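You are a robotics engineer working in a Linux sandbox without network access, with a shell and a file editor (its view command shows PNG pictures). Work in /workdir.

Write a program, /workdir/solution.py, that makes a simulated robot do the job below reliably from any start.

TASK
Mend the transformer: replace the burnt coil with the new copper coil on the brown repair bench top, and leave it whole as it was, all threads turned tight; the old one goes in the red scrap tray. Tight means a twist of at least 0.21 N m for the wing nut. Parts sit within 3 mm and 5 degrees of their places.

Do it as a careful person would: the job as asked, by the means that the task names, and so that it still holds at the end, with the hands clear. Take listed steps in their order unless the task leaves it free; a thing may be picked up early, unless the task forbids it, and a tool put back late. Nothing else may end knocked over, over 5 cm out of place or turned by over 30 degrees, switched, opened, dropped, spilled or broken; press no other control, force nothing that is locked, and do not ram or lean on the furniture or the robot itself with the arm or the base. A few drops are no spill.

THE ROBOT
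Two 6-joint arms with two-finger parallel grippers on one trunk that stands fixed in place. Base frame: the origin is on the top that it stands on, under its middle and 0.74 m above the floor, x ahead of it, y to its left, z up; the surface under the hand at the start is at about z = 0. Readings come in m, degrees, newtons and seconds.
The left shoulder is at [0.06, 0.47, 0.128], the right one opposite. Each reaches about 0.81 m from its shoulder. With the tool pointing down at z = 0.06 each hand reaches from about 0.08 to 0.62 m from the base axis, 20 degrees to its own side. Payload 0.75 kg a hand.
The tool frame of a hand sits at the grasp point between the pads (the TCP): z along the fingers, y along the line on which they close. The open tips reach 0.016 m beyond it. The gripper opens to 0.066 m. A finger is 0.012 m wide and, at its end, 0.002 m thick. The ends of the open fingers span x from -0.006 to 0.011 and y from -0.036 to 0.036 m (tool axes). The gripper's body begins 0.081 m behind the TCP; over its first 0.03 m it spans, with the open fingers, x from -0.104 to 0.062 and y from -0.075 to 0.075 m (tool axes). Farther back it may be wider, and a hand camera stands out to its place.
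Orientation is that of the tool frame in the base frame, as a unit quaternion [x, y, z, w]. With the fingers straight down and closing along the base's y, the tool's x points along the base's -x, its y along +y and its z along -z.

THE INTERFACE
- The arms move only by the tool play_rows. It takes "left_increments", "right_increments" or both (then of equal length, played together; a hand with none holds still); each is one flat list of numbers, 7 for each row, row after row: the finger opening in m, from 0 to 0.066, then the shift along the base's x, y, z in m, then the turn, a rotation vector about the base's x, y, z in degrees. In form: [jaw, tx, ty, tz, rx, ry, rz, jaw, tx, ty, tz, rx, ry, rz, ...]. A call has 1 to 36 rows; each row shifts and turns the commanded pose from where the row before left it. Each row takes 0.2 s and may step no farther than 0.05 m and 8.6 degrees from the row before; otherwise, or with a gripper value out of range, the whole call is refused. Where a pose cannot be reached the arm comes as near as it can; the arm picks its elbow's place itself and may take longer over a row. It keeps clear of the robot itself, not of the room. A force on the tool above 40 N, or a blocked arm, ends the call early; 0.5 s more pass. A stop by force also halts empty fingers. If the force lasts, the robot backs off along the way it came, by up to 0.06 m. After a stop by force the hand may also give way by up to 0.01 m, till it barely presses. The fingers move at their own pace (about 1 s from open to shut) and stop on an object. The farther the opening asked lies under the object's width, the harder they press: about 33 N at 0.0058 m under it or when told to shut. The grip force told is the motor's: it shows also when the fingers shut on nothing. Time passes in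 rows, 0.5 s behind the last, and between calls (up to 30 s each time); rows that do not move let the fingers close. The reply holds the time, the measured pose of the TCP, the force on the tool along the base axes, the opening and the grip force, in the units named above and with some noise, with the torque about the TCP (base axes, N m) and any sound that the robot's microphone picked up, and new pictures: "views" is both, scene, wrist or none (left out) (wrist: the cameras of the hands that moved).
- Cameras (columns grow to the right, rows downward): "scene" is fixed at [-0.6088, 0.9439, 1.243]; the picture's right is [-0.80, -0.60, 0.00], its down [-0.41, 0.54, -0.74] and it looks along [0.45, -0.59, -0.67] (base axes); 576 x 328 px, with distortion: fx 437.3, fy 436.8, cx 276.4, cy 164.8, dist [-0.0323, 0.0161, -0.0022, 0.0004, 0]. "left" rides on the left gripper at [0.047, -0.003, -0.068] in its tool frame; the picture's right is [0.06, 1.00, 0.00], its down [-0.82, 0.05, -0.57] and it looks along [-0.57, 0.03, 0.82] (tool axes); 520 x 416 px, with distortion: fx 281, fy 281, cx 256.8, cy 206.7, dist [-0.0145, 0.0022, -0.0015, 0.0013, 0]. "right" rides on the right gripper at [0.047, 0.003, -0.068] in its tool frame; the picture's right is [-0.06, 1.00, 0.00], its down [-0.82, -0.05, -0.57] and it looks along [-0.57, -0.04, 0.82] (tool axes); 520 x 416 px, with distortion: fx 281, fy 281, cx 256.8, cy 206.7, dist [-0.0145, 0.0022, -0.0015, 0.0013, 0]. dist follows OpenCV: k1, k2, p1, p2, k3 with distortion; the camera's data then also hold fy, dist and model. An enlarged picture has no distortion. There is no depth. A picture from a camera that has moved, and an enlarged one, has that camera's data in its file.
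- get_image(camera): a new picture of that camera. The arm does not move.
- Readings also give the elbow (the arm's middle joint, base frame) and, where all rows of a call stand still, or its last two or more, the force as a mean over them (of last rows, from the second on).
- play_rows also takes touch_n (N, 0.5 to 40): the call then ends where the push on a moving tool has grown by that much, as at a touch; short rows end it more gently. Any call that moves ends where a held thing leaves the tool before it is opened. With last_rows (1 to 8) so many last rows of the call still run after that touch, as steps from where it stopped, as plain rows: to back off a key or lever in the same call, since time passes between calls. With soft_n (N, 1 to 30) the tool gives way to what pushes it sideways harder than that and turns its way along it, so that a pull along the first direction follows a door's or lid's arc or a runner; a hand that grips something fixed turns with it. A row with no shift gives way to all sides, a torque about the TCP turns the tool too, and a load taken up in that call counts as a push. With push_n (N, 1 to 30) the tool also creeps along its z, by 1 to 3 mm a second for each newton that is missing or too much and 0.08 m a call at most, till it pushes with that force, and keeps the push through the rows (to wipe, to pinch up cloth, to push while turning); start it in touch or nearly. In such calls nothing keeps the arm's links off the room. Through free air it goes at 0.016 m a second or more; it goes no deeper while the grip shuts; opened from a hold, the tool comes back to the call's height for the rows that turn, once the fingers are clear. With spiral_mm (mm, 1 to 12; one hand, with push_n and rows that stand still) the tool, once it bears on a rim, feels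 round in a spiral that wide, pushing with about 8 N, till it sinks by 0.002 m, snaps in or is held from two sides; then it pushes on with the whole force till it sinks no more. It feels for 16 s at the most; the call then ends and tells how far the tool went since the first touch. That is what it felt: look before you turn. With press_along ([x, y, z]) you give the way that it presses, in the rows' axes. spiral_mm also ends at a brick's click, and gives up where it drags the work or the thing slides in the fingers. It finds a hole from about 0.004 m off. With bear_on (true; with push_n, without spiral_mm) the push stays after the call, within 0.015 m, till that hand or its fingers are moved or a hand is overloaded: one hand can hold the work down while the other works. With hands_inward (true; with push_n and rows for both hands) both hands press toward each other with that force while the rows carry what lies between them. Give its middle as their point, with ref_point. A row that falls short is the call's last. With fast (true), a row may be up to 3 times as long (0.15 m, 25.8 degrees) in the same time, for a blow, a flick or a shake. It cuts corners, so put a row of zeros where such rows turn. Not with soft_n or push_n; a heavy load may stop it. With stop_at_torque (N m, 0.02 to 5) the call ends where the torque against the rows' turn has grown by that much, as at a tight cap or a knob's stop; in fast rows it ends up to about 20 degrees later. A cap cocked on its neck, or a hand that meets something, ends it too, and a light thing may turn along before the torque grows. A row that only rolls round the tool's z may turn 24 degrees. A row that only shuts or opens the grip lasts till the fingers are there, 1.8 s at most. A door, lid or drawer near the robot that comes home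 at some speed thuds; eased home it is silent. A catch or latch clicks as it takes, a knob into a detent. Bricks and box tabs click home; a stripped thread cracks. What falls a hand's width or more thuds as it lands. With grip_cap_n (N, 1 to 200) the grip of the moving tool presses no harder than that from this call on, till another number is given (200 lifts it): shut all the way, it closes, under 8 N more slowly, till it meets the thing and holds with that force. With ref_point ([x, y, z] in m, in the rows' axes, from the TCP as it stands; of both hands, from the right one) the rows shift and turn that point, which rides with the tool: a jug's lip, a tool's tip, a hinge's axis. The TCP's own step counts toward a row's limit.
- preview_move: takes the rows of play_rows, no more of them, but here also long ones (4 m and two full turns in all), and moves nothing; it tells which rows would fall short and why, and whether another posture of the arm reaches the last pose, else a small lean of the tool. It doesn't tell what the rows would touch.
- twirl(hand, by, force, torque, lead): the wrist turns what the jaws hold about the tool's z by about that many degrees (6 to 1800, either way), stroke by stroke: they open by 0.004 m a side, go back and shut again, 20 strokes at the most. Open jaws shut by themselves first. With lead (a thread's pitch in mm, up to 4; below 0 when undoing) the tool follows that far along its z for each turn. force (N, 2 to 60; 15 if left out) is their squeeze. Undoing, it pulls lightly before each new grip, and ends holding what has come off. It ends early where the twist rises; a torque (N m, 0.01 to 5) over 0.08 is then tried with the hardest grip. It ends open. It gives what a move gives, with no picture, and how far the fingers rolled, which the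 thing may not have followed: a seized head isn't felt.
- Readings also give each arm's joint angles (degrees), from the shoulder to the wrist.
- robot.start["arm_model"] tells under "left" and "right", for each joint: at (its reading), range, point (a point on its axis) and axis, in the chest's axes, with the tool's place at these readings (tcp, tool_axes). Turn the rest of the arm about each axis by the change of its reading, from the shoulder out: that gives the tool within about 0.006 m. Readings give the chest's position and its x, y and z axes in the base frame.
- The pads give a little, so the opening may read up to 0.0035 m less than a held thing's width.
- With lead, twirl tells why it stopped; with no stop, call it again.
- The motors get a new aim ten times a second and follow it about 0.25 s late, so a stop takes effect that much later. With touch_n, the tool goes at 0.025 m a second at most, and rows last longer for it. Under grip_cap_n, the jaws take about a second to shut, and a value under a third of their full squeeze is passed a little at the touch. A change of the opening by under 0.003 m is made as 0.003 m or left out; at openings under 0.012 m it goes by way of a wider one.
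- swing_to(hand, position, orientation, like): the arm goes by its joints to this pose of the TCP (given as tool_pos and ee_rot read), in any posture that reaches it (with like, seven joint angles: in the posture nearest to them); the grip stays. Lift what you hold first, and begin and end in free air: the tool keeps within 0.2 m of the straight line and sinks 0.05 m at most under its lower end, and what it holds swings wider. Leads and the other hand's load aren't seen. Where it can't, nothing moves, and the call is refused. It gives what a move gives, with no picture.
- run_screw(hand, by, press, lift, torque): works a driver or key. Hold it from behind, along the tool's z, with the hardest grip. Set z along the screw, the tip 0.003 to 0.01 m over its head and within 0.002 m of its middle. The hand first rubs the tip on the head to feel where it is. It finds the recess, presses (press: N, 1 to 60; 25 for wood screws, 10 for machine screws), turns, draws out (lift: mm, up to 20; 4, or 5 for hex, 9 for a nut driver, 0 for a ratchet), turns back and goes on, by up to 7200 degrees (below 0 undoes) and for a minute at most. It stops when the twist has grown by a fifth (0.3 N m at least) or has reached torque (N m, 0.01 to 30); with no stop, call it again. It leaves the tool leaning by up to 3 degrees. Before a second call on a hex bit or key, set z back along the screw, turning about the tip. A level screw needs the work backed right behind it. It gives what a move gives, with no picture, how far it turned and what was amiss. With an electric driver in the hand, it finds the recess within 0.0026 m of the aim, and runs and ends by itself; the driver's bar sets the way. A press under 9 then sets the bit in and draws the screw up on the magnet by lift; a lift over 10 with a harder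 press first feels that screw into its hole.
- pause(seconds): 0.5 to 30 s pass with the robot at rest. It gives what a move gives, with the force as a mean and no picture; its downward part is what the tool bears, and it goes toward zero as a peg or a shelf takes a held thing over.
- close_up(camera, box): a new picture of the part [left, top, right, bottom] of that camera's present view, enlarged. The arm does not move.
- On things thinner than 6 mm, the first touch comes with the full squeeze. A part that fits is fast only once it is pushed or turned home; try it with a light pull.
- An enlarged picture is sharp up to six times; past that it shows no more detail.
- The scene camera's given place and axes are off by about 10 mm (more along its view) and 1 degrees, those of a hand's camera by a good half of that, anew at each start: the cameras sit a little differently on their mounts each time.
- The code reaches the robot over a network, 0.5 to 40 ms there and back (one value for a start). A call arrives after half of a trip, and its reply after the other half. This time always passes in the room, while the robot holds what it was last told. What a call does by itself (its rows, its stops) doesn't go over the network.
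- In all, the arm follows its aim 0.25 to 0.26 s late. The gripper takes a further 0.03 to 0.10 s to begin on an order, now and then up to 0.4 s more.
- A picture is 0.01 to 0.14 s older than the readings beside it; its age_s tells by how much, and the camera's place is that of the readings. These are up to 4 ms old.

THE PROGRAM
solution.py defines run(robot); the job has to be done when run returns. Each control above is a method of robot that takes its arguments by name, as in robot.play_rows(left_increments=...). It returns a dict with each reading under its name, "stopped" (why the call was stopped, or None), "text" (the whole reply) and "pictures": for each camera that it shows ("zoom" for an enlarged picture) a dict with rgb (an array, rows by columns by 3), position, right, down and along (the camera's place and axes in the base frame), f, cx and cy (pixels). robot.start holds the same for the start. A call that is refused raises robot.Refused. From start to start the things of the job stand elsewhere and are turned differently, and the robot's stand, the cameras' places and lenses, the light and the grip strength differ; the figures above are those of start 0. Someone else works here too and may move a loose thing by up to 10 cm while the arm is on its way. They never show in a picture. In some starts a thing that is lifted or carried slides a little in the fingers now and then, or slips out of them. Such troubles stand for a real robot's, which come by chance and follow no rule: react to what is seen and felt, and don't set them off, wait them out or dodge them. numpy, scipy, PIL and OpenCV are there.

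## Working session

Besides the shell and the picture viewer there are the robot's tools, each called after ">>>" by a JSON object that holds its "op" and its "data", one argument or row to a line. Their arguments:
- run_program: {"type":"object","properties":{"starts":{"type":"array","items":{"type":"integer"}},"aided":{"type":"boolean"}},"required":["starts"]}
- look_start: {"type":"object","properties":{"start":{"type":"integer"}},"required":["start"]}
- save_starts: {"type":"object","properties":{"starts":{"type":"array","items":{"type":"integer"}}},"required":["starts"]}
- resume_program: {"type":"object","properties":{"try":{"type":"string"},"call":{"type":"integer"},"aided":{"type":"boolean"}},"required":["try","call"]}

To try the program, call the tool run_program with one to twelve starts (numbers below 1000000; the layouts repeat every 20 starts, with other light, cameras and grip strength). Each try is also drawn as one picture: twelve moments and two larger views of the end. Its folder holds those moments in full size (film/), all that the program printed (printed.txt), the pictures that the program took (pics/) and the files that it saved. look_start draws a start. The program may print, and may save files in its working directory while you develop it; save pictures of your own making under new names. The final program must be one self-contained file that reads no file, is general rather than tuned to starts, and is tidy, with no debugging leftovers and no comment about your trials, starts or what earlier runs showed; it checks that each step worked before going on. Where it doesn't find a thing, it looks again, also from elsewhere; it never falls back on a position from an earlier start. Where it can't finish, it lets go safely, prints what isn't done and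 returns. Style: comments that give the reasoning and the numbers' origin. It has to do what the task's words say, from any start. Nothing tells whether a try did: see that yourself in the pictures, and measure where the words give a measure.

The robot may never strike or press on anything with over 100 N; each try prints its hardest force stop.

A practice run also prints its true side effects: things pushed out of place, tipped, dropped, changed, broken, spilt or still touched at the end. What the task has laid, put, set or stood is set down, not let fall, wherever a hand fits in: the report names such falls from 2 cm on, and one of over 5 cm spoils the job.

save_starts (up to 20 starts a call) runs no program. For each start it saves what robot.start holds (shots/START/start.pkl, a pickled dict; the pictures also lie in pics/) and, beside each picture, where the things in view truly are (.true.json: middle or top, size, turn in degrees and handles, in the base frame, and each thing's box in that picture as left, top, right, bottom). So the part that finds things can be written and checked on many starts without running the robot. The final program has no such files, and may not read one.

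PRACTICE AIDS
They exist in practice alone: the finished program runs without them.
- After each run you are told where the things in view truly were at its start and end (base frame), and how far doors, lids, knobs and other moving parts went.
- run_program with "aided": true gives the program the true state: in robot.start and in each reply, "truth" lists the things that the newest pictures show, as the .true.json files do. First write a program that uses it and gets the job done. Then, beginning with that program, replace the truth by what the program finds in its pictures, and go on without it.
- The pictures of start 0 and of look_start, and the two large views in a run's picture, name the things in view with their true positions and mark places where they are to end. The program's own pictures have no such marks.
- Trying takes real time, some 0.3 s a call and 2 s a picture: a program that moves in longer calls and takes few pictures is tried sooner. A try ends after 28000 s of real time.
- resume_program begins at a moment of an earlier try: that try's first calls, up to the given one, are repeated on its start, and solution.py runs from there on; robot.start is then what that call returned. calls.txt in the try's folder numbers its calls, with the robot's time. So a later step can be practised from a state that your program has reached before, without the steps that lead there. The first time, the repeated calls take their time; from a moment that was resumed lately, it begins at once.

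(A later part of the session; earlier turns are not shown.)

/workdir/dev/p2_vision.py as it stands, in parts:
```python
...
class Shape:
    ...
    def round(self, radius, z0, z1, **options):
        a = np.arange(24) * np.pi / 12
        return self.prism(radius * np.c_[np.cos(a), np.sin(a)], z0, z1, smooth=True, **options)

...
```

```bash
cd /workdir && cat dev/p2_vision.py dev/p3_parts.py
```

```text
# ---------------------------------------------------------------- shapes

class Shape:
    """A rigid thing as convex solids (they hide what lies behind) and points on its edges."""

    def __init__(self):
        self.solids = []
        self.edges = np.zeros((0, 14))

    def line(self, a, b, n1, n2, smooth=False, spacing=0.5 * MM):
        a, b = np.asarray(a, float), np.asarray(b, float)
        length = np.linalg.norm(b - a)
        n = max(1, int(round(length / spacing)))
        at = a + np.outer((np.arange(n) + 0.5) / n, b - a)
        rest = np.r_[(b - a) / length, n1, n2, smooth, length / n]
        self.edges = np.vstack([self.edges, np.hstack([at, np.tile(rest, (n, 1))])])
        return self

    def prism(self, outline, z0, z1, T=np.eye(4), smooth=False, edges='tbs', taper=1.0):
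        """A convex outline (counter-clockwise, mm) drawn out from z0 to z1 (mm)."""
        low = np.c_[outline, np.full(len(outline), z0)] * MM
        high = np.c_[np.asarray(outline) * taper, np.full(len(outline), z1)] * MM
        sides = np.cross(np.roll(low, -1, 0) - low, high - low)
        sides /= np.linalg.norm(sides, axis=1)[:, None]
        up = np.array([0.0, 0.0, 1.0])
        part = Shape()
        for k in range(len(low)):
            nxt = (k + 1) % len(low)
            if 't' in edges:
                part.line(high[k], high[nxt], up, sides[k])
            if 'b' in edges:
                part.line(low[k], low[nxt], -up, sides[k])
            if 's' in edges:
                part.line(low[k], high[k], sides[k - 1], sides[k], smooth)
        normals = np.vstack([sides, up, -up])
        part.solids.append(np.c_[normals, np.sum(normals * np.vstack([low, high[0], low[0]]), 1)])
        return self.add(part, T)

    def box(self, x, y, z, **options):
        return self.prism([(x[0], y[0]), (x[1], y[0]), (x[1], y[1]), (x[0], y[1])], *z, **options)

    def round(self, radius, z0, z1, **options):
        a = np.arange(24) * np.pi / 12
        return self.prism(radius * np.c_[np.cos(a), np.sin(a)], z0, z1, smooth=True, **options)

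    def hull(self, points):
        planes = np.unique(ConvexHull(points).equations.round(7), axis=0)
        self.solids.append(planes * [1, 1, 1, -1])
        return self

    def add(self, other, T=np.eye(4), edges=True):
        R = T[:3, :3]
        for planes in other.solids:
            normals = planes[:, :3] @ R.T
            self.solids.append(np.c_[normals, planes[:, 3] + normals @ T[:3, 3]])
        if edges:
            e = other.edges
            self.edges = np.vstack([self.edges, np.hstack(
                [apply(T, e[:, :3]), e[:, 3:6] @ R.T, e[:, 6:9] @ R.T, e[:, 9:12] @ R.T, e[:, 12:]])])
        return self

    def hides(self, eye, P, grow=-0.15 * MM):
        """Which of the points P lie behind one of the solids, seen from eye."""
        hidden = np.zeros(len(P), bool)
        for planes in self.solids:
            outside = planes[:, :3] @ eye - planes[:, 3] - grow
            rate = (P - eye) @ planes[:, :3].T
            t = -outside / np.where(np.abs(rate) < 1e-12, 1e-12, rate)
            enter = np.where(rate < 0, t, 0).max(1)
            leave = np.where(rate >= 0, t, 1).min(1)
            hidden |= np.maximum(enter, 0) < np.minimum(leave, 1)
        return hidden


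# ---------------------------------------------------------------- pictures

class View:
    """A picture without distortion, and the pose T of its camera."""

    def __init__(self, picture):
        self.f, self.c = picture['f'], np.array([picture['cx'], picture['cy']])
        rgb = np.ascontiguousarray(picture['rgb'], np.uint8)
        if picture.get('dist') is not None:
            K = np.array([[self.f, 0, self.c[0]], [0, picture.get('fy', self.f), self.c[1]], [0, 0, 1]])
            square = np.array([[self.f, 0, self.c[0]], [0, self.f, self.c[1]], [0, 0, 1]])
            maps = cv2.initUndistortRectifyMap(K, np.array(picture['dist'], float), None, square,
                                               rgb.shape[1::-1], cv2.CV_32FC1)
            rgb = cv2.remap(rgb, *maps, cv2.INTER_CUBIC, borderMode=cv2.BORDER_REPLICATE)
        self.rgb = rgb
        self.size = np.array(rgb.shape[1::-1])
        axes = np.array([picture['right'], picture['down'], picture['along']], float).T
        self.T = pose(picture['position'], Rot.from_matrix(axes).as_matrix())
        self.smooth = cv2.GaussianBlur(rgb.astype(np.float32), (0, 0), 0.7)
        self.cover = Shape()
        self._maps = None

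    def project(self, P):
        C = (np.asarray(P, float) - self.T[:3, 3]) @ self.T[:3, :3]
        return self.f * C[..., :2] / np.maximum(C[..., 2:], 1e-3) + self.c

    def inside(self, uv, margin=3):
        return np.all((uv > margin) & (uv < self.size - 1 - margin), -1)

    def on_level(self, uv, z):
        """Where the rays through these pixels meet the level z."""
        uv = np.asarray(uv, float)
        rays = np.concatenate([(uv - self.c) / self.f, np.ones(uv.shape[:-1] + (1,))], -1) @ self.T[:3, :3].T
        return self.T[:3, 3] + rays * ((z - self.T[2, 3]) / np.minimum(rays[..., 2:], -1e-3))

    def distance_maps(self):
        """For each of 12 directions, the distance to the nearest edge that runs that way."""
        if self._maps is None:
            image = np.log(cv2.GaussianBlur(self.smooth, (0, 0), 0.7) + 25)
            gx, gy = cv2.Sobel(image, -1, 1, 0) / 8, cv2.Sobel(image, -1, 0, 1) / 8
            pick = np.argmax(gx ** 2 + gy ** 2, 2)[..., None]
            gx, gy = (np.take_along_axis(g, pick, 2)[..., 0] for g in (gx, gy))
            edge = cv2.Canny((gx * 4000).astype(np.int16), (gy * 4000).astype(np.int16),
                             0.012 * 4000, 0.03 * 4000, L2gradient=True) > 0
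            angle = np.arctan2(gy, gx)
            self._maps = np.array([cv2.distanceTransform(
                np.uint8(~(edge & (np.abs(wrap(angle - k * np.pi / 12, np.pi)) < 14 * DEG))),
                cv2.DIST_L2, 3) for k in range(12)]).clip(0, 100)
        return self._maps

    def outline(self, shape, T, most=500, clip=True):
        """Points on the edges of the shape at T that this view shows, evenly spread."""
        e = shape.edges
        eye = apply(inv(T), self.T[:3, 3])
        ray = eye - e[:, :3]
        ray /= np.linalg.norm(ray, axis=1)[:, None]
        face1, face2 = np.sum(ray * e[:, 6:9], 1) > 0, np.sum(ray * e[:, 9:12], 1) > 0
        e = e[np.where(e[:, 12] > 0, face1 != face2, face1 | face2)]
        P = apply(T, e[:, :3])
        uv = self.project(P)
        keep = (self.inside(uv) if clip else True) & ((P - self.T[:3, 3]) @ self.T[:3, 2] > 0.02)
        pixels = np.linalg.norm(self.project(P + e[:, 3:6] @ T[:3, :3].T * e[:, 13:]) - uv, axis=1) * keep
        step = max(2.5, pixels.sum() / (2 * most))
        e = e[np.diff(np.floor(np.r_[0, np.cumsum(pixels)] / step)) > 0]
        e = e[~shape.hides(eye, e[:, :3])]
        e = e[~self.cover.hides(self.T[:3, 3], apply(T, e[:, :3]), grow=0.3 * MM)]
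        return e[:, :3], e[:, 3:6]

    def normals(self, P, D):
        uv = self.project(P)
        along = self.project(P + 0.1 * MM * D) - uv
        along /= np.linalg.norm(along, axis=-1, keepdims=True) + 1e-12
        return uv, np.stack([-along[..., 1], along[..., 0]], -1)

    def steps_across(self, uv, normal, reach):
        """The strongest colour steps across each edge point: offsets (pixels) and merits (0 to 1)."""
        s = np.arange(-reach - 2, reach + 3, dtype=np.float32)
        along = np.c_[normal[:, 1], -normal[:, 0]]
        profile = 0
        for t in (-1.5, 0, 1.5):
            at = ((uv + t * along)[:, None] + s[None, :, None] * normal[:, None]).astype(np.float32)
            profile = profile + cv2.remap(self.smooth, at[..., 0], at[..., 1], cv2.INTER_LINEAR,
                                          borderMode=cv2.BORDER_REPLICATE) / 3
        slope = np.linalg.norm(profile[:, 2:] - profile[:, :-2], axis=2) / 2
        left, mid, right = slope[:, :-2], slope[:, 1:-1], slope[:, 2:]
        contrast = mid / (profile[:, 2:-2].mean(2) + 40)
        merit = np.where((mid > left) & (mid >= right), contrast ** 2 / (contrast ** 2 + 0.05 ** 2), 0)
        offset = s[2:-2] + 0.5 * (left - right) / np.minimum(left - 2 * mid + right, -1e-6)
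        top = np.argsort(-merit, 1)[:, :4]
        merit = np.take_along_axis(merit, top, 1)
        return np.where(merit > 0, np.take_along_axis(offset, top, 1), 0), merit


class Fit:
    """The pose of a shape that best lays its edges on those of some views.

    The pose is the guess, shifted and turned about the pivot; spread gives the doubt about
    these six numbers (base axes), as standard deviations or as a covariance.
    """

    def __init__(self, shape, views, guess, spread, pivot=None):
        self.shape, self.views, self.guess = shape, views, guess
        self.pivot = guess[:3, 3] if pivot is None else np.asarray(pivot, float)
        spread = np.asarray(spread, float)
        self.prior = np.diag(spread ** 2) if spread.ndim == 1 else spread
        self.weight = np.linalg.inv(self.prior)
        self.x = np.zeros(6)
        self.cov, self.match, self.count = self.prior, 0.0, 0

    def at(self, x):
        R = rot(x[3:])
        return pose(self.pivot + x[:3] - R @ self.pivot, R) @ self.guess

    @property
    def T(self):
        return self.at(self.x)

    def search(self, number=1500, keep=3):
        """A swarm of poses, drawn from the doubt and bred toward the picture's edges."""
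        rng = np.random.default_rng(0)
        root = np.linalg.cholesky(self.prior)
        sets = []
        for view in self.views:
            P, D = view.outline(self.shape, self.guess, most=220 // len(self.views))
            if len(P) > 5:
                P, D = apply(self.guess, P), D @ self.guess[:3, :3].T
                sets.append((view, P - self.pivot, D))
        if not sets:
            return self

        def cost(X, cut):
            R = Rot.from_rotvec(X[:, 3:]).as_matrix().transpose(0, 2, 1)
            total = []
            for view, P, D in sets:
                uv, normal = view.normals(P @ R + (self.pivot + X[:, None, :3]), D @ R)
                bins = np.round(np.arctan2(normal[..., 1], normal[..., 0]) * 12 / np.pi).astype(int) % 12
                pixel = np.clip(np.round(uv), 0, view.size - 1).astype(int)
                d = np.minimum(view.distance_maps()[bins, pixel[..., 1], pixel[..., 0]] / cut, 1)
                total.append(np.where(view.inside(uv, 0), d, 0.8))
            return np.hstack(total).mean(1) + 0.002 * np.sum(X @ self.weight * X, 1)

        X = rng.normal(size=(number, 6)) @ root.T
        view, P, D = sets[0]
        blur = np.median(np.linalg.norm(view.project(P.mean(0) @ Rot.from_rotvec(X[:, 3:]).as_matrix().transpose(0, 2, 1)
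                                                     + self.pivot + X[:, :3]) - view.project(P.mean(0) + self.pivot), axis=1))
        cut = max(0.35 * blur, 5.0)
        for _ in range(7):
            best = X[np.argsort(cost(X, cut))[:30]]
            mix = best[rng.integers(30, size=(3, number // 3))]
            X = np.vstack([best, mix[0] + 0.5 * (mix[1] - mix[2]) * rng.uniform(0.2, 1.2, (number // 3, 1))
                           + 0.04 * rng.normal(size=(number // 3, 6)) @ root.T])
            cut = max(0.7 * cut, 3.0)
        results = []
        for x in X[np.argsort(cost(X, 3.0))[:keep * 8:8]]:
            self.x = x
            self.refine()
            results.append((self.match - 0.002 * self.x @ self.weight @ self.x, len(results),
                            self.x, self.cov, self.match, self.count))
        self.x, self.cov, self.match, self.count = max(results)[2:]
        return self

    def refine(self, widths=(3.0, 1.5, 0.9)):
        """Gauss-Newton on the edge offsets; each point leans to the steps near it."""
        for width in widths:
            rows, offsets, merits = [], [], []
            T = self.T
            for view in self.views:
                P, D = view.outline(self.shape, T)
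                if len(P) == 0:
                    continue
                P = apply(T, P)
                uv, normal = view.normals(P, D @ T[:3, :3].T)
                offset, merit = view.steps_across(uv, normal, int(3 * width + 1))
                depth = (P - view.T[:3, 3]) @ view.T[:3, 2]
                g = np.c_[normal * view.f, -np.sum(normal * (uv - view.c), 1)] / depth[:, None] @ view.T[:3, :3].T
                rows.append(np.c_[g, np.cross(P - self.pivot - self.x[:3], g)])
                offsets.append(offset)
                merits.append(merit)
            if not rows:
                self.match, self.count = 0.0, 0
                return self
            A, offset, merit = np.vstack(rows), np.vstack(offsets), np.vstack(merits)
            # Neighbouring points err alike, so all together count as some 60 at the most.
            worth = min(0.3, 60 / len(A)) / max(0.6, 0.6 * width) ** 2
            dx = np.zeros(6)
            for _ in range(8):
                like = merit * np.exp(-0.5 * ((offset - (A @ dx)[:, None]) / width) ** 2)
                share = like / (like.sum(1, keepdims=True) + 0.15)
                H = worth * (A.T * share.sum(1)) @ A + self.weight
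                dx = np.linalg.solve(H, worth * A.T @ np.sum(share * offset, 1) - self.weight @ self.x)
            self.x = np.r_[self.x[:3] + dx[:3], rotvec(rot(dx[3:]) @ rot(self.x[3:]))]
            self.cov, self.count = np.linalg.inv(H), len(A)
            self.match = float(np.mean(np.max(
                merit * np.exp(-0.5 * ((offset - (A @ dx)[:, None]) / 1.2) ** 2), 1)))
        return self


# ---------------------------------------------------------------- the parts (mm)

def at(x, y=0.0, z=0.0, turn=0.0):
    return pose(np.array([x, y, z]) * MM, rz(turn))


STUD_X, STUD_TOP = 86, 114
COIL_Z, LEG_TOP, BAR_Z, CHANNEL_Z, NUT_Z = 26, 80, 80, 88, 99


def coil_shape():
    s = Shape().box((-23, 23), (-26, 26), (0, 2.5)).box((-23, 23), (-26, 26), (49.5, 52))
    corners = ((1, 1), (-1, 1), (-1, -1), (1, -1))
    winding = [(a * 14.3 + 7.5 * np.cos(t), b * 17.3 + 7.5 * np.sin(t))
               for k, (a, b) in enumerate(corners) for t in (k + np.arange(5) / 4) * np.pi / 2]
    s.prism(winding, 2.5, 49.5, smooth=True, edges='s')
    bore = [np.array([a * 11.5, b * 14.5, 52]) * MM for a, b in corners]
    for k, (a, b) in enumerate(corners):
        s.line(bore[k - 1], bore[k], (0, 0, 1), (0, 0, 1))
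        s.box((-2.5, 2.5), (-0.5, 0.5), (52, 59), T=at(13 * a, 23 * b), edges='ts')
    return s


def nut_shape():
    s = Shape().round(6.5, 0, 7)
    wing = [(5, 1.2), (11, 3.5), (16.3, 8.5), (16.4, 14), (14, 17), (10, 16), (5.5, 7.5)]
    for turn in (-np.pi / 2, np.pi / 2):
        s.prism(wing, -1.5, 1.5, T=pose(R=rz(turn) @ rot([np.pi / 2, 0, 0])))
    return s


def channel_shape():
    s = Shape().box((-100, 100), (-17.5, 17.5), (8, 11), edges='ts')
    for y in ((15, 17.5), (-17.5, -15)):
        s.box((-100, 100), y, (0, 8), edges='bs')
    return s


def stud_shape():
    s = Shape().round(5, 4.5, 92).round(3, 92, STUD_TOP - 1.5, edges='s')
    return s.round(3, STUD_TOP - 1.5, STUD_TOP, taper=2 / 3, edges='ts')


def leg_shape():
    return Shape().box((-11, 11), (-14, 14), (COIL_Z, LEG_TOP), edges='ts')


def core_shape():
    s = Shape().box((-100, 100), (-42, 42), (0, 4.5)).box((-77, 77), (-14.5, 14.5), (4.5, COIL_Z), edges='')
    for y in ((14.5, 24.5), (-24.5, -14.5)):
        s.box((-80, 80), y, (4.5, COIL_Z))
    for end in (-1, 1):
        s.add(STUD, at(end * STUD_X)).add(COIL, at(end * 55, 0, COIL_Z))
    return s


def finger_shape(width):
    s = Shape()
    near, far, outer = (8.82, -0.1, 16), (-1.14, -0.16, 16), (8.82, 1.46, 16)
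    for side in (-1, 1):
        def place(points):
            return (np.array(points, float) * MM + [0, width / 2, 0]) * [1, side, 1]
        for a, b in ((near, far), (outer, (14.32, 14.01, -12)), (far, (-19.97, 5.15, -35))):
            s.line(*place([a, b]), (1, 0, 0), (0, 0, -1))
        s.hull(place([near, far, outer, (-1.14, 1.46, 16)]
                     + [(x, y, -45) for x in (-23.7, 20.8) for y in (6.2, 28.8)]))
        s.hull(place([(x, y, z) for x in (-20, 22) for y in (8, 70) for z in (-50, -24)]))
    return s


COIL, NUT, CHANNEL, STUD, LEG = coil_shape(), nut_shape(), channel_shape(), stud_shape(), leg_shape()
BAR = Shape().box((-80, 80), (-14, 14), (0, 16))
CORE = core_shape()
```

```bash
cd /workdir && cat dev/p4_cell.py dev/devhead.py dev/exp.py dev/logwrap.py dev/a1.py dev/util.py
```

```text
# ---------------------------------------------------------------- calibration

class Hand(Arm):
    """An arm whose true pose is kept known through its camera."""

    SPREAD = np.r_[np.array([1.0, 0.8, 0.8, 2.5, 1.5, 2.5]) * DEG, [5 * MM] * 3, [0.6 * DEG] * 3,
                   np.array([0.5, 0.5, 0.8]) * MM, [0.2 * DEG] * 3]

    def __init__(self, cell, side, first):
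        super().__init__(cell, side)
        self.own = slice(first, first + 18)
        picture = cell.robot.start['pictures'][side]
        self.lens = picture['f'], np.array([picture['cx'], picture['cy']]), np.array(picture['rgb'].shape[1::-1])
        self.mount = inv(self.T) @ View(picture).T
        self.seen_from = self.T
        self.held = None

    def fading(self, T):
        d = gap(self.seen_from, T)
        return np.exp(-np.linalg.norm(d[:3]) / 0.15 - np.linalg.norm(d[3:]) / (120 * DEG))

    def tool(self, state=None):
        e = (self.cell.state if state is None else state)[self.own]
        return moved(self.fk(self.q + e[:6]), e[12:] * self.fading(self.T))

    def eye(self, state=None):
        """The camera in the tool's frame."""
        return moved(self.mount, (self.cell.state if state is None else state)[self.own][6:12])

    def reading_for(self, T):
        e = self.cell.state[self.own]
        azimuth, _, twist = self.polar(T)
        was = self.polar(self.T)
        q = self.q + e[:6]
        q[0] += wrap(azimuth - was[0]) * np.sign(self.axes[0, 2])
        q[5] += (twist - was[2]) * np.sign(self.axes[5, 2])
        return self.fk(self.ik(moved(T, -e[12:] * self.fading(T)), q) - e[:6])

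    def move(self, *stations, **options):
        return self.go(*[self.reading_for(T) for T in stations], **options)

    def place(self, T, step=0.012, **options):
        d = gap(self.tool(), T)
        if np.linalg.norm(d[:3]) > 4 * MM or np.linalg.norm(d[3:]) > 2 * DEG:
            self.move(T, step=step)
        return self.settle(self.reading_for(T), **options)

    def travel(self, T, height):
        """Up to the given height, round the shoulder on an arc that keeps off the mast, and down to T."""
        start = self.tool()
        (a0, r0, t0), (a1, r1, t1) = self.polar(start), self.polar(T)
        tilt = rotvec(rz(-a0 - t0 + a1 + t1) @ start[:3, :3] @ T[:3, :3].T)

        def station(s, radius, z):
            azimuth, twist = a0 + s * wrap(a1 - a0), t0 + s * (t1 - t0)
            R = rz(azimuth + twist - a1 - t1) @ rot((1 - s) * tilt) @ T[:3, :3]
            return pose([*(self.shoulder[:2] + radius * np.array([np.cos(azimuth), np.sin(azimuth)])), z], R)

        z0, z1 = max(start[2, 3], height), max(T[2, 3], height)
        inner = 0.3 if abs(wrap(a1 - a0)) > 15 * DEG else 1.0
        n = int(max(abs(t1 - t0) / (30 * DEG), abs(wrap(a1 - a0)) / (10 * DEG))) + 1
        stations = [station(0, r0, z0)] + [station(s, min(r0 + s * (r1 - r0), inner), z0 + s * (z1 - z0))
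                                           for s in np.arange(n + 1) / n] + [station(1, r1, z1), T]
        keep = [start]
        for S in stations:
            if np.abs(gap(keep[-1], S)).max() > 2 * MM or S is T:
                keep.append(S)
        return self.move(*keep[1:])

    def grip(self, width, **options):
        return self.rows([np.r_[width, np.zeros(6)]] * 2, **options)

    def look(self, point=None, times=2.0, whole=True):
        """New pictures: the whole view and, if a point is given, the part around it, enlarged."""
        self.cell.age(self)
        views = []
        if whole:
            views.append(View(self.cell.call('get_image', camera=self.side)['pictures'][self.side]))
        if point is not None:
            f, centre, size = self.lens
            C = apply(inv(self.tool() @ self.eye()), point)
            half = size / times / 2
            middle = np.clip(f * C[:2] / max(C[2], 0.01) + centre, half, size - half)
            box = [float(x) for x in np.r_[middle - half, middle + half]]
            views.append(View(self.cell.call('close_up', camera=self.side, box=box)['pictures']['zoom']))
        return self.posed(views)

    def posed(self, views, load=True):
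        cover = Shape().add(finger_shape(self.width), self.tool(), edges=False)
        if load and self.held is not None:
            cover.add(self.held.shape, self.tool() @ self.held.in_hand, edges=False)
        for view in views:
            view.T, view.cover = self.tool() @ self.eye(), cover
        return views

    def learn_mount(self, views):
        fingers = finger_shape(self.width)
        fingers.solids = []
        for view in views:
            view.T, view.cover = self.eye(), Shape()
        fit = self.cell.learn(fingers, views, lambda state: inv(self.eye(state)), np.zeros(3), 0.6)
        self.posed(views)
        return fit

    def learn_pose(self, views, without=None, least=0.45):
        cell = self.cell
        fit = cell.learn(cell.assembly(without), views,
                         lambda state: inv(self.tool(state) @ self.eye(state)) @ cell.core(state),
                         self.tool()[:3, 3], least)
        self.posed(views)
        return fit

    def learn_load(self, views, shift=1.5 * MM, turn=2 * DEG):
        """Fit the held part in the hand."""
        part = self.held
        self.posed(views, load=False)
        tool = self.tool()
        fit = Fit(part.shape, views, tool @ part.in_hand, [shift] * 3 + [turn] * 3, apply(tool, [0, 0, 0.012])).search()
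        fit.good = fit.match >= 0.45
        if fit.good:
            part.in_hand = inv(tool) @ fit.T
        self.posed(views)
        return fit


class Part:
    def __init__(self, name, shape, seat, width, opening, tips, middle=3.8):
        self.name, self.shape, self.seat = name, shape, seat
        self.width, self.opening, self.tips, self.middle = width * MM, opening * MM, tips * MM, middle * MM
        self.fitted = seat
        self.T = None
        self.in_hand = None

    def grip(self, turn, lean=0.0):
        """The tool's pose in the part's frame."""
        return down([0, 0, self.tips], turn) @ pose(R=rot([0, -lean, 0])) @ pose([-self.middle, 0, -16 * MM])


class Cell:
    def __init__(self, robot):
        self.robot = robot
        self.hands = {'left': Hand(self, 'left', 0), 'right': Hand(self, 'right', 18)}
        self.state = np.zeros(42)
        self.doubt = np.diag(np.r_[Hand.SPREAD, Hand.SPREAD, 10 * MM, 10 * MM, 1 * MM,
                                   0.15 * DEG, 0.15 * DEG, 2 * DEG] ** 2)
        self.core_guess = np.eye(4)
        self.nuts = {end: Part('wing nut', NUT, at(end * STUD_X, 0, NUT_Z, np.pi / 2), 32.8, 44, 4.5, middle=0)
                     for end in (-1, 1)}
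        self.channel = Part('clamp channel', CHANNEL, at(0, 0, CHANNEL_Z), 35, 50, 3.5)
        self.bar = Part('laminated bar', BAR, at(0, 0, BAR_Z), 28, 40, 5)
        self.burnt = Part('burnt coil', COIL, at(0, 0, COIL_Z), 52, 66, 41)
        self.new = Part('new coil', COIL, at(0, 0, COIL_Z), 52, 66, 41)
        self.new.fitted = None
        self.parts = [*self.nuts.values(), self.channel, self.bar, self.burnt, self.new]

    def call(self, name, **arguments):
        reply = getattr(self.robot, name)(**arguments)
        if 'left_tool_pos' in reply:
            for hand in self.hands.values():
                hand.read(reply)
            self.clock = reply['clock']
        return reply

    def core(self, state=None):
        return moved(self.core_guess, (self.state if state is None else state)[36:])

    def assembly(self, without=None):
        s = Shape().add(CORE)
        if self.bar.fitted is None:
            for x in (-55, 0, 55):
                s.add(LEG, at(x))
        for part in self.parts:
            if part.fitted is not None:
                s.add(part.shape, part.fitted, edges=part.shape is not NUT and part is not without)
        return s

    def age(self, hand):
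        keep = np.ones(42)
        rest = slice(hand.own.start + 12, hand.own.stop)
        keep[rest] = 0.95 * hand.fading(hand.T)
        fresh = np.zeros(42)
        fresh[rest] = (1 - keep[rest] ** 2) * Hand.SPREAD[12:] ** 2
        fresh[[36, 37, 41]] = (0.15 * MM) ** 2, (0.15 * MM) ** 2, (0.05 * DEG) ** 2
        self.state = self.state * keep
        self.doubt = self.doubt * np.outer(keep, keep) + np.diag(fresh)
        hand.seen_from = hand.T

    def learn(self, shape, views, in_camera, pivot, least):
        """Fit a shape whose pose in the camera's frame follows from the state, and update that."""
        camera = views[0].T
        guess = camera @ in_camera(self.state)

        def offset(state):
            D = camera @ in_camera(state) @ inv(guess)
            return np.r_[apply(D, pivot) - pivot, rotvec(D)]

        def slopes(state):
            x = offset(state)
            return x, np.array([offset(state + 1e-5 * e) - x for e in np.eye(42)]).T / 1e-5

        x, G = slopes(self.state)
        spread = 2 * G @ self.doubt @ G.T + np.diag(np.r_[[0.7 * MM] * 3, [0.3 * DEG] * 3] ** 2)
        fit = Fit(shape, views[:1], guess, spread, pivot).search()
        if len(views) > 1:
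            fit.views = views
            fit.refine()
        fit.good = fit.match >= least and fit.count >= 40
        if fit.good:
            total = np.linalg.inv(fit.cov)
            floor = np.linalg.inv(np.eye(6) + (total - fit.weight) @ np.diag(np.r_[[0.05 * MM] * 3, [0.04 * DEG] * 3] ** 2))
            H, b = floor @ (total - fit.weight), floor @ total @ fit.x
            before, weight = self.state, np.linalg.inv(self.doubt)
            for k in range(3):
                if k:
                    x, G = slopes(self.state)
                self.doubt = np.linalg.inv(weight + G.T @ H @ G)
                self.state = self.state + self.doubt @ (G.T @ (b - H @ x) - weight @ (self.state - before))
        return fit


import sys,pickle,os,io,time; sys.path.insert(0,'/workdir/dev')
from logwrap import Logged
np.set_printoptions(precision=2,suppress=True,linewidth=200)
def draw(view,items,k=1):
    im=cv2.resize(view.rgb[:,:,::-1],None,fx=k,fy=k,interpolation=cv2.INTER_CUBIC)
    for i,(shape,T) in enumerate(items):
        P,D=view.outline(shape,T,most=300)
        for u in view.project(apply(T,P)): cv2.circle(im,tuple(np.round(((u+0.5)*k-0.5)*16).astype(int)),10,[(255,0,0),(0,255,0),(255,0,255),(0,255,255)][i%4],-1,cv2.LINE_AA,4)
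    return im
def mmdeg(x): return np.r_[x[:3]/MM,x[3:]/DEG]
def snap(c,name,point,times=6):
    v=c.sv; half=v.size/times/2; m=np.clip(v.project(point),half,v.size-half)
    r=c.call('close_up',camera='scene',box=[float(x) for x in np.r_[m-half,m+half]]); cv2.imwrite(name+'.png',r['pictures']['zoom']['rgb'][:,:,::-1])
def truth(c,name):
    r=c.call('get_image',camera='scene')
    return [(t['centre'],t['yaw'],t['tilt']) for t in r['truth'] if t['name']==name]
class _P(pickle.Pickler):
    def persistent_id(s,o):
        if isinstance(o,Logged): return 'robot'
        if isinstance(o,(Shape,type)) or type(o).__name__=='function':
            for k,v in globals().items():
                if v is o and not k.startswith('_') and (isinstance(o,Shape) or getattr(o,'__module__',None)==Cell.__module__): return k
class _U(pickle.Unpickler):
    def persistent_load(s,k): return s.robot if k=='robot' else globals()[k]
def checkpoint(c,name):
    c.ncalls=c.robot.base+len(c.robot.log)-1
    with open('ck_%s.pkl'%name,'wb') as f: _P(f).dump(c)
    print('== checkpoint',name,'call',c.ncalls,'t',c.clock,flush=True)
def restore(robot,path):
    u=_U(open(path,'rb')); u.robot=robot; c=u.load(); robot.base=c.ncalls; return c
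def note(c,*a): print('[%d %.0f]'%(c.robot.base+len(c.robot.log)-1,c.clock),*a,flush=True)
def keep(c,name,views,items):
    n=c.robot.base+len(c.robot.log)-1
    cv2.imwrite('v%04d_%s.png'%(n,name),np.hstack([cv2.resize(draw(v,items),(520,416)) for v in views]))
    for v in views: v._maps=None
    with open('v%04d_%s.pkl'%(n,name),'wb') as f: _P(f).dump(([(v.rgb,v.f,v.c,v.T,v.cover) for v in views],items))

def calibrate(c,a,end):
    core=c.core(); H=a.polar(pose(apply(core,[end*0.086,0,0])))[0]
    p=lambda z,back: apply(core,[end*(0.086+back),0,z])
    a.travel(down(p(0.2,0.05),H),0.2)
    vs=a.look(); vs+=a.look(apply(a.tool(),[0,0.04,0]),2,False)+a.look(apply(a.tool(),[0,-0.04,0]),2,False)
    f=a.learn_mount(vs); g=a.learn_pose(vs); note(c,'mount',f.match,'pose',g.match,mmdeg(g.x)); keep(c,'cal',vs[:1],[(c.assembly(),c.core())])
    core=c.core()
    for h in (-80,80):
        a.travel(down(p(0.17,0),H+h*DEG),0.17); vs=a.look(); g=a.learn_pose(vs); note(c,'pose',g.match,mmdeg(g.x))
def see_nut(c,a,nut):
    vs=a.look(apply(c.core()@nut.fitted,[0,0,0.008]),3); f=a.learn_pose(vs)
    g=Fit(NUT,vs[1:],c.core()@nut.fitted,[0.3*MM,0.3*MM,1.5*MM,0.3*DEG,0.3*DEG,10*DEG]).search()
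    M=inv(c.core())@g.T
    note(c,'fit %.2f %.2f'%(f.match,g.match),mmdeg(f.x),'nut',M[:3,3]/MM,yaw_of(M)/DEG); keep(c,'nut',vs,[(c.assembly(),c.core()),(NUT,g.T)])
    if f.match<0.45 or g.match<0.35: raise Failed('lost')
    nut.fitted=pose([nut.seat[0,3],0,M[2,3]],rz(yaw_of(M)))
def over(c,a,nut,twist):
    return min((c.core()@nut.fitted@nut.grip(t) for t in (0,np.pi)),key=lambda T:abs(a.polar(T)[2]-twist))
def undo(c,a,nut,until):
    a.jaw=nut.opening
    a.travel(shifted(over(c,a,nut,-np.pi/2),[0,0,0.03]),0.15); see_nut(c,a,nut)
    while True:
        T=over(c,a,nut,-np.pi/2); n=a.place(T,tol=0.7*MM,tol_turn=1*DEG); note(c,'placed',n)
        for k in range(6):
            turn=np.pi/2-a.polar(a.tool())[2]
            rows=a.roll_rows(turn,23*DEG,0.025); rise=np.r_[0,0,0,turn/2/np.pi*MM/len(rows),0,0,0]
            r=a.rows([np.r_[0.025,np.zeros(6)]]+[x+rise for x in rows]); w=a.width; F=a.force; tq=a.torque[2]
            nut.fitted=pose([0,0,turn/2/np.pi*MM])@nut.fitted@pose(R=rz(turn))
            e1=mmdeg(gap(over(c,a,nut,np.pi/2),a.tool()))
            up=None
            if nut.fitted[2,3]>until:
                cmd=a.command; up=-a.dip(-6*MM)/MM; note(c,'tug',up,a.width,a.force,'z',nut.fitted[2,3])
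                if up>3: return
                a.aim([cmd])
            r2=a.rows([np.r_[nut.opening,np.zeros(6)]]+a.roll_rows(-np.pi,23*DEG,nut.opening))
            e=gap(over(c,a,nut,-np.pi/2),a.tool()); note(c,'   ',w,tq,F,e1[:3],mmdeg(e),r['stopped'],r2['stopped'])
            if np.hypot(*e[:2])>1.5*MM or abs(e[2])>2.5*MM or w<0.029 or nut.fitted[2,3]>until+2*MM: break
        see_nut(c,a,nut)
def run(robot):
    core=[t for t in robot.start['truth'] if t['name']=='clamp channel'][0]['centre']
    robot=Logged(robot); c=Cell(robot); c.core_guess=pose([core[0]+0.005,core[1]-0.005,0],rz(-np.pi/2)); c.sv=View(robot.start['pictures']['scene'])
    try:
        for s,sg in (('left',1),('right',-1)):
            a=c.hands[s]; a.go(shifted(a.T,[-0.02,0,0.04])); a.travel(down([0.16,sg*0.25,0.3],-sg*70*DEG),0.3)
        a=c.hands['right']; calibrate(c,a,1); checkpoint(c,'cal')
        undo(c,a,c.nuts[1],0.109); checkpoint(c,'off')
        a.move(shifted(a.tool(),[0,0,0.02])); vs=a.look(a.tool()[:3,3],2); keep(c,'lifted',vs,[]); snap(c,'lifted',a.tool()[:3,3])
    except Failed as e: print('FAILED',e)
    finally:
        robot.save()
import pickle, numpy as np
class Logged:
    """dev only: keeps every call and reply"""
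    def __init__(s, robot):
        s._r=robot; s.base=0; s.start=robot.start; s.Refused=robot.Refused; s.log=[('start',{},s._strip(robot.start))]
    def _strip(s,r):
        r=dict(r); r['pictures']={c:{k:v for k,v in p.items() if k!='rgb'} for c,p in r.get('pictures',{}).items()}
        return r
    def __getattr__(s,name):
        f=getattr(s._r,name)
        def call(**kw):
            r=f(**kw); s.log.append((name,kw,s._strip(r))); return r
        return call
    def save(s):
        pickle.dump(s.log,open('log.pkl','wb'))
import pickle,numpy as np,sys
np.set_printoptions(precision=2,suppress=True,linewidth=220)
log=pickle.load(open(sys.argv[1]+'/log.pkl','rb'))
s=sys.argv[4] if len(sys.argv)>4 else 'right'
for i in range(int(sys.argv[2]),min(len(log),int(sys.argv[3]))):
    n,kw,r=log[i]
    if s+'_tool_pos' not in r: continue
    inc=np.array(kw.get(s+'_increments',[])).reshape(-1,7)
    print(i,n,r['clock'],{k:v for k,v in kw.items() if 'incr' not in k},'n',len(inc),'sum',(inc.sum(0)[1:]*[1000,1000,1000,1,1,1]) if len(inc) else '', 'jaw',inc[-1,0] if len(inc) else '')
    print('     pos',np.array(r[s+'_tool_pos'])*1000,'q',r[s+'_joint angles'],'F',r[s+'_wrist_force'],'T',r[s+'_torque'],'w',r[s+'_grip_width'],r[s+'_gripper_force'],r['stopped'])
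import sys,pickle,json,glob,time,os
sys.path.insert(0,'/workdir')
from mont import mont
np.set_printoptions(precision=2,suppress=True,linewidth=200)
def loadpic(f):
    p=json.load(open(f[:-4]+'.json')); p['rgb']=cv2.imread(f)[:,:,::-1]; return p
def draw(view,items,k=2):
    im=cv2.resize(view.rgb[:,:,::-1],None,fx=k,fy=k,interpolation=cv2.INTER_CUBIC)
    for i,(shape,T) in enumerate(items):
        P,D=view.outline(shape,T,most=900)
        for u in view.project(apply(T,P)): cv2.circle(im,tuple(np.round(((u+0.5)*k-0.5)*16).astype(int)),12,[(255,0,0),(0,255,0),(255,0,255),(0,255,255)][i%4],-1,cv2.LINE_AA,4)
    return im
```

View /workdir/start0/pics/000_scene.png

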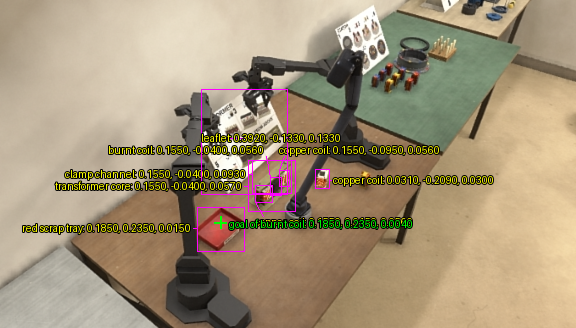

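```bash
cd /workdir && ls dev runs shots/0 shots/0/pics; cat shots/3/pics/*scene*.true.json | head -150; cat mont.py
```

```text
dev:
__pycache__
a1.py
a2.py
devhead.py
exp.py
kin0.py
kin1.py
kin2.py
kin3.py
logwrap.py
model0.py
p1_motion.py
p2_vision.py
p3_parts.py
p4_cell.py
t1.pkl
t1.py
t2.py
t3.py
t4.py
t5.py
t6.py
util.py

runs:
002_start1
003_start3
004_start3
005_start13
005_start3
006_start3
007_start3
008_start17
008_start3
009_start3
010_start3
011_start3
012_start13
012_start3
013_start3
014_start3
015_start3
016_start13
016_start3
017_start17
017_start3

shots/0:
pics
start.pkl

shots/0/pics:
000_left.json
000_left.png
000_left.true.json
000_right.json
000_right.png
000_right.true.json
000_scene.json
000_scene.png
000_scene.true.json
{"time_s": 0.0, "things": [{"name": "copper coil", "centre": [0.155, 0.015, 0.056], "size": [0.046, 0.052, 0.059], "yaw": -90.0, "tilt": 0, "foot_top_z": [0.026, 0.085], "box": [271, 187, 296, 218]}, {"name": "copper coil", "centre": [0.052, -0.159, 0.03], "size": [0.046, 0.052, 0.059], "yaw": -130.0, "tilt": 0, "foot_top_z": [0.0, 0.059], "box": [307, 266, 343, 307]}, {"name": "copper coil", "centre": [0.155, -0.095, 0.056], "size": [0.046, 0.052, 0.059], "yaw": -90.0, "tilt": 0, "foot_top_z": [0.026, 0.085], "box": [313, 215, 342, 248]}, {"name": "laminated bar", "centre": [0.155, -0.04, 0.088], "size": [0.16, 0.028, 0.016], "yaw": -90.0, "tilt": 0, "foot_top_z": [0.08, 0.096], "box": [275, 185, 339, 227]}, {"name": "clamp channel", "centre": [0.155, -0.04, 0.093], "size": [0.2, 0.035, 0.011], "yaw": -90.0, "tilt": 0, "foot_top_z": [0.088, 0.099], "box": [266, 167, 358, 231]}, {"name": "wing nut", "centre": [0.155, 0.046, 0.107], "size": [0.033, 0.013, 0.017], "yaw": -90.0, "tilt": 0, "foot_top_z": [0.099, 0.116], "box": [270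, 166, 284, 177]}, {"name": "wing nut", "centre": [0.155, -0.126, 0.107], "size": [0.033, 0.013, 0.017], "yaw": -90.0, "tilt": 0, "foot_top_z": [0.099, 0.116], "box": [340, 208, 355, 221]}, {"name": "burnt coil", "centre": [0.155, -0.04, 0.056], "size": [0.046, 0.052, 0.059], "yaw": -90.0, "tilt": 0, "foot_top_z": [0.026, 0.085], "box": [292, 200, 319, 233]}, {"name": "red scrap tray", "top": [0.185, 0.235, 0.004], "size": [0.14, 0.11], "yaw": -90.0}, {"name": "leaflet", "centre": [0.406, -0.135, 0.133], "size": [0.42, 0.193, 0.265], "yaw": -106.0, "tilt": 0, "foot_top_z": [0.0, 0.265], "box": [319, 37, 523, 269]}, {"name": "red scrap tray", "centre": [0.185, 0.235, 0.015], "size": [0.15, 0.12, 0.03], "yaw": -90.0, "tilt": 0, "foot_top_z": [0.0, 0.03], "box": [195, 128, 264, 187]}, {"name": "transformer core", "centre": [0.155, -0.04, 0.057], "size": [0.2, 0.084, 0.114], "yaw": -90.0, "tilt": 0, "foot_top_z": [0.0, 0.114], "box": [259, 169, 358, 266]}]}import sys,cv2,numpy as np
def mont(files,out,cols=2,scale=1.0):
    ims=[cv2.imread(f) if isinstance(f,str) else f for f in files]
    if scale!=1: ims=[cv2.resize(i,None,fx=scale,fy=scale,interpolation=cv2.INTER_AREA if scale<1 else cv2.INTER_CUBIC) for i in ims]
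    h=max(i.shape[0] for i in ims); w=max(i.shape[1] for i in ims)
    rows=(len(ims)+cols-1)//cols
    M=np.zeros((rows*h,cols*w,3),np.uint8)
    for k,i in enumerate(ims):
        M[k//cols*h:k//cols*h+i.shape[0],k%cols*w:k%cols*w+i.shape[1]]=i
        if isinstance(files[k],str):
            cv2.putText(M,files[k].split('/')[-1][:-4],(k%cols*w+3,k//cols*h+12),0,0.4,(0,255,255),1)
    cv2.imwrite(out,M)
if __name__=='__main__':
    mont(sys.argv[4:],sys.argv[1],int(sys.argv[2]),float(sys.argv[3]))
```

```bash
cd /workdir && python3 mont.py /tmp/m1.png 3 1.0 shots/{0,1,2,3,4,5,6,7,8,9}/pics/000_scene.png && python3 mont.py /tmp/m2.png 3 1.0 shots/{10,11,12,13,14,15,16,17,18,19}/pics/000_scene.png; python3 - <<'E'
import json,pickle,numpy as np
for s in range(20):
    st=pickle.load(open(f'/workdir/shots/{s}/start.pkl','rb'))
    th={}
    for c in ('scene','left','right'):
        for t in json.load(open(f'/workdir/shots/{s}/pics/000_{c}.true.json'))['things']:
            if 'centre' in t: th[(t['name'],tuple(t['centre']))]=t
    out=[]
    for (n,c),t in th.items():
        if n in('transformer core','leaflet') or (n=='copper coil' and c[2]<0.04) or n not in ('copper coil','laminated bar','clamp channel','wing nut','burnt coil','red scrap tray'): out.append(f"{n[:6]} {c[0]:.3f},{c[1]:.3f} {t['yaw']:.0f}")
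    print(s,np.round(st['pictures']['scene']['position'],2),st['pictures']['scene']['f'],' | '.join(sorted(out)))
E
```

```text
0 [-0.61  0.94  1.24] 437.3 copper 0.031,-0.209 -157 | leafle 0.392,-0.133 -88 | transf 0.155,-0.040 -90
1 [-0.54  1.1   1.07] 437.3 copper 0.200,-0.216 -18 | leafle 0.508,0.052 -94 | transf 0.255,0.010 -90 | yellow -0.015,-0.250 -84
2 [-0.41  0.46  0.68] 407.5 copper 0.077,-0.316 -47 | leafle 0.400,-0.200 -76 | transf 0.155,-0.040 -90
3 [-0.33 -0.36  0.72] 430.8 copper 0.052,-0.159 -130 | leafle 0.406,-0.135 -106 | transf 0.155,-0.040 -90
4 [-0.26  0.68  0.79] 437.3 copper 0.122,-0.266 55 | leafle 0.305,-0.274 -100 | transf 0.105,-0.090 -90
5 [-0.26  0.42  0.82] 410.6 copper 0.317,-0.060 -166 | leafle 0.482,-0.030 -83 | transf 0.205,0.010 -90
6 [-0.06  0.44  0.93] 358.9 copper 0.107,-0.167 116 | leafle 0.366,-0.168 -102 | transf 0.155,0.010 -90
7 [-0.35 -0.4   0.71] 387.5 copper 0.097,-0.310 82 | leafle 0.436,-0.092 -101 | transf 0.205,-0.040 -90
8 [-0.4  -0.6   0.97] 437.3 copper -0.042,-0.162 56 | leafle 0.448,0.033 -97 | transf 0.155,-0.040 -90
9 [-0.38  0.66  0.78] 437.3 copper -0.174,-0.218 -142 | leafle 0.383,-0.009 -79
10 [-0.32  0.6   1.08] 437.3 copper 0.048,-0.107 100 | leafle 0.336,-0.143 -94 | transf 0.155,-0.040 -90
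11 [-0.42 -0.63  0.96] 437.3 copper -0.037,-0.133 14 | leafle 0.353,-0.127 -100 | transf 0.155,-0.040 -90
12 [-0.32 -0.67  1.19] 437.3 copper 0.018,-0.110 168 | leafle 0.484,0.090 -86 | transf 0.255,0.060 -90
13 [-0.25  0.48  0.76] 375.4 copper 0.080,-0.201 -7 | leafle 0.398,-0.097 -96 | transf 0.155,-0.040 -90
14 [-0.29 -0.77  1.05] 437.3 copper 0.195,-0.374 -38 | leafle 0.454,-0.175 -90 | transf 0.255,-0.040 -90 | yellow -0.015,-0.300 -84
15 [-0.18 -0.38  0.85] 407.2 copper 0.103,-0.250 -10 | leafle 0.357,-0.127 -92 | transf 0.105,-0.040 -90
16 [-0.37 -0.37  0.87] 359.7 copper 0.004,-0.237 -86 | leafle 0.307,-0.207 -95 | transf 0.105,-0.090 -90
17 [-0.4  -0.65  0.93] 437.3 copper 0.189,-0.233 -156 | leafle 0.466,0.028 -99 | transf 0.205,-0.040 -90
18 [-0.5  -0.62  0.93] 437.3 copper -0.026,-0.240 18 | leafle 0.468,-0.118 -96 | transf 0.205,-0.090 -90
19 [-0.47 -0.78  0.85] 437.3 copper 0.040,-0.221 -54 | leafle 0.276,-0.168 -93 | transf 0.105,-0.040 -90
```

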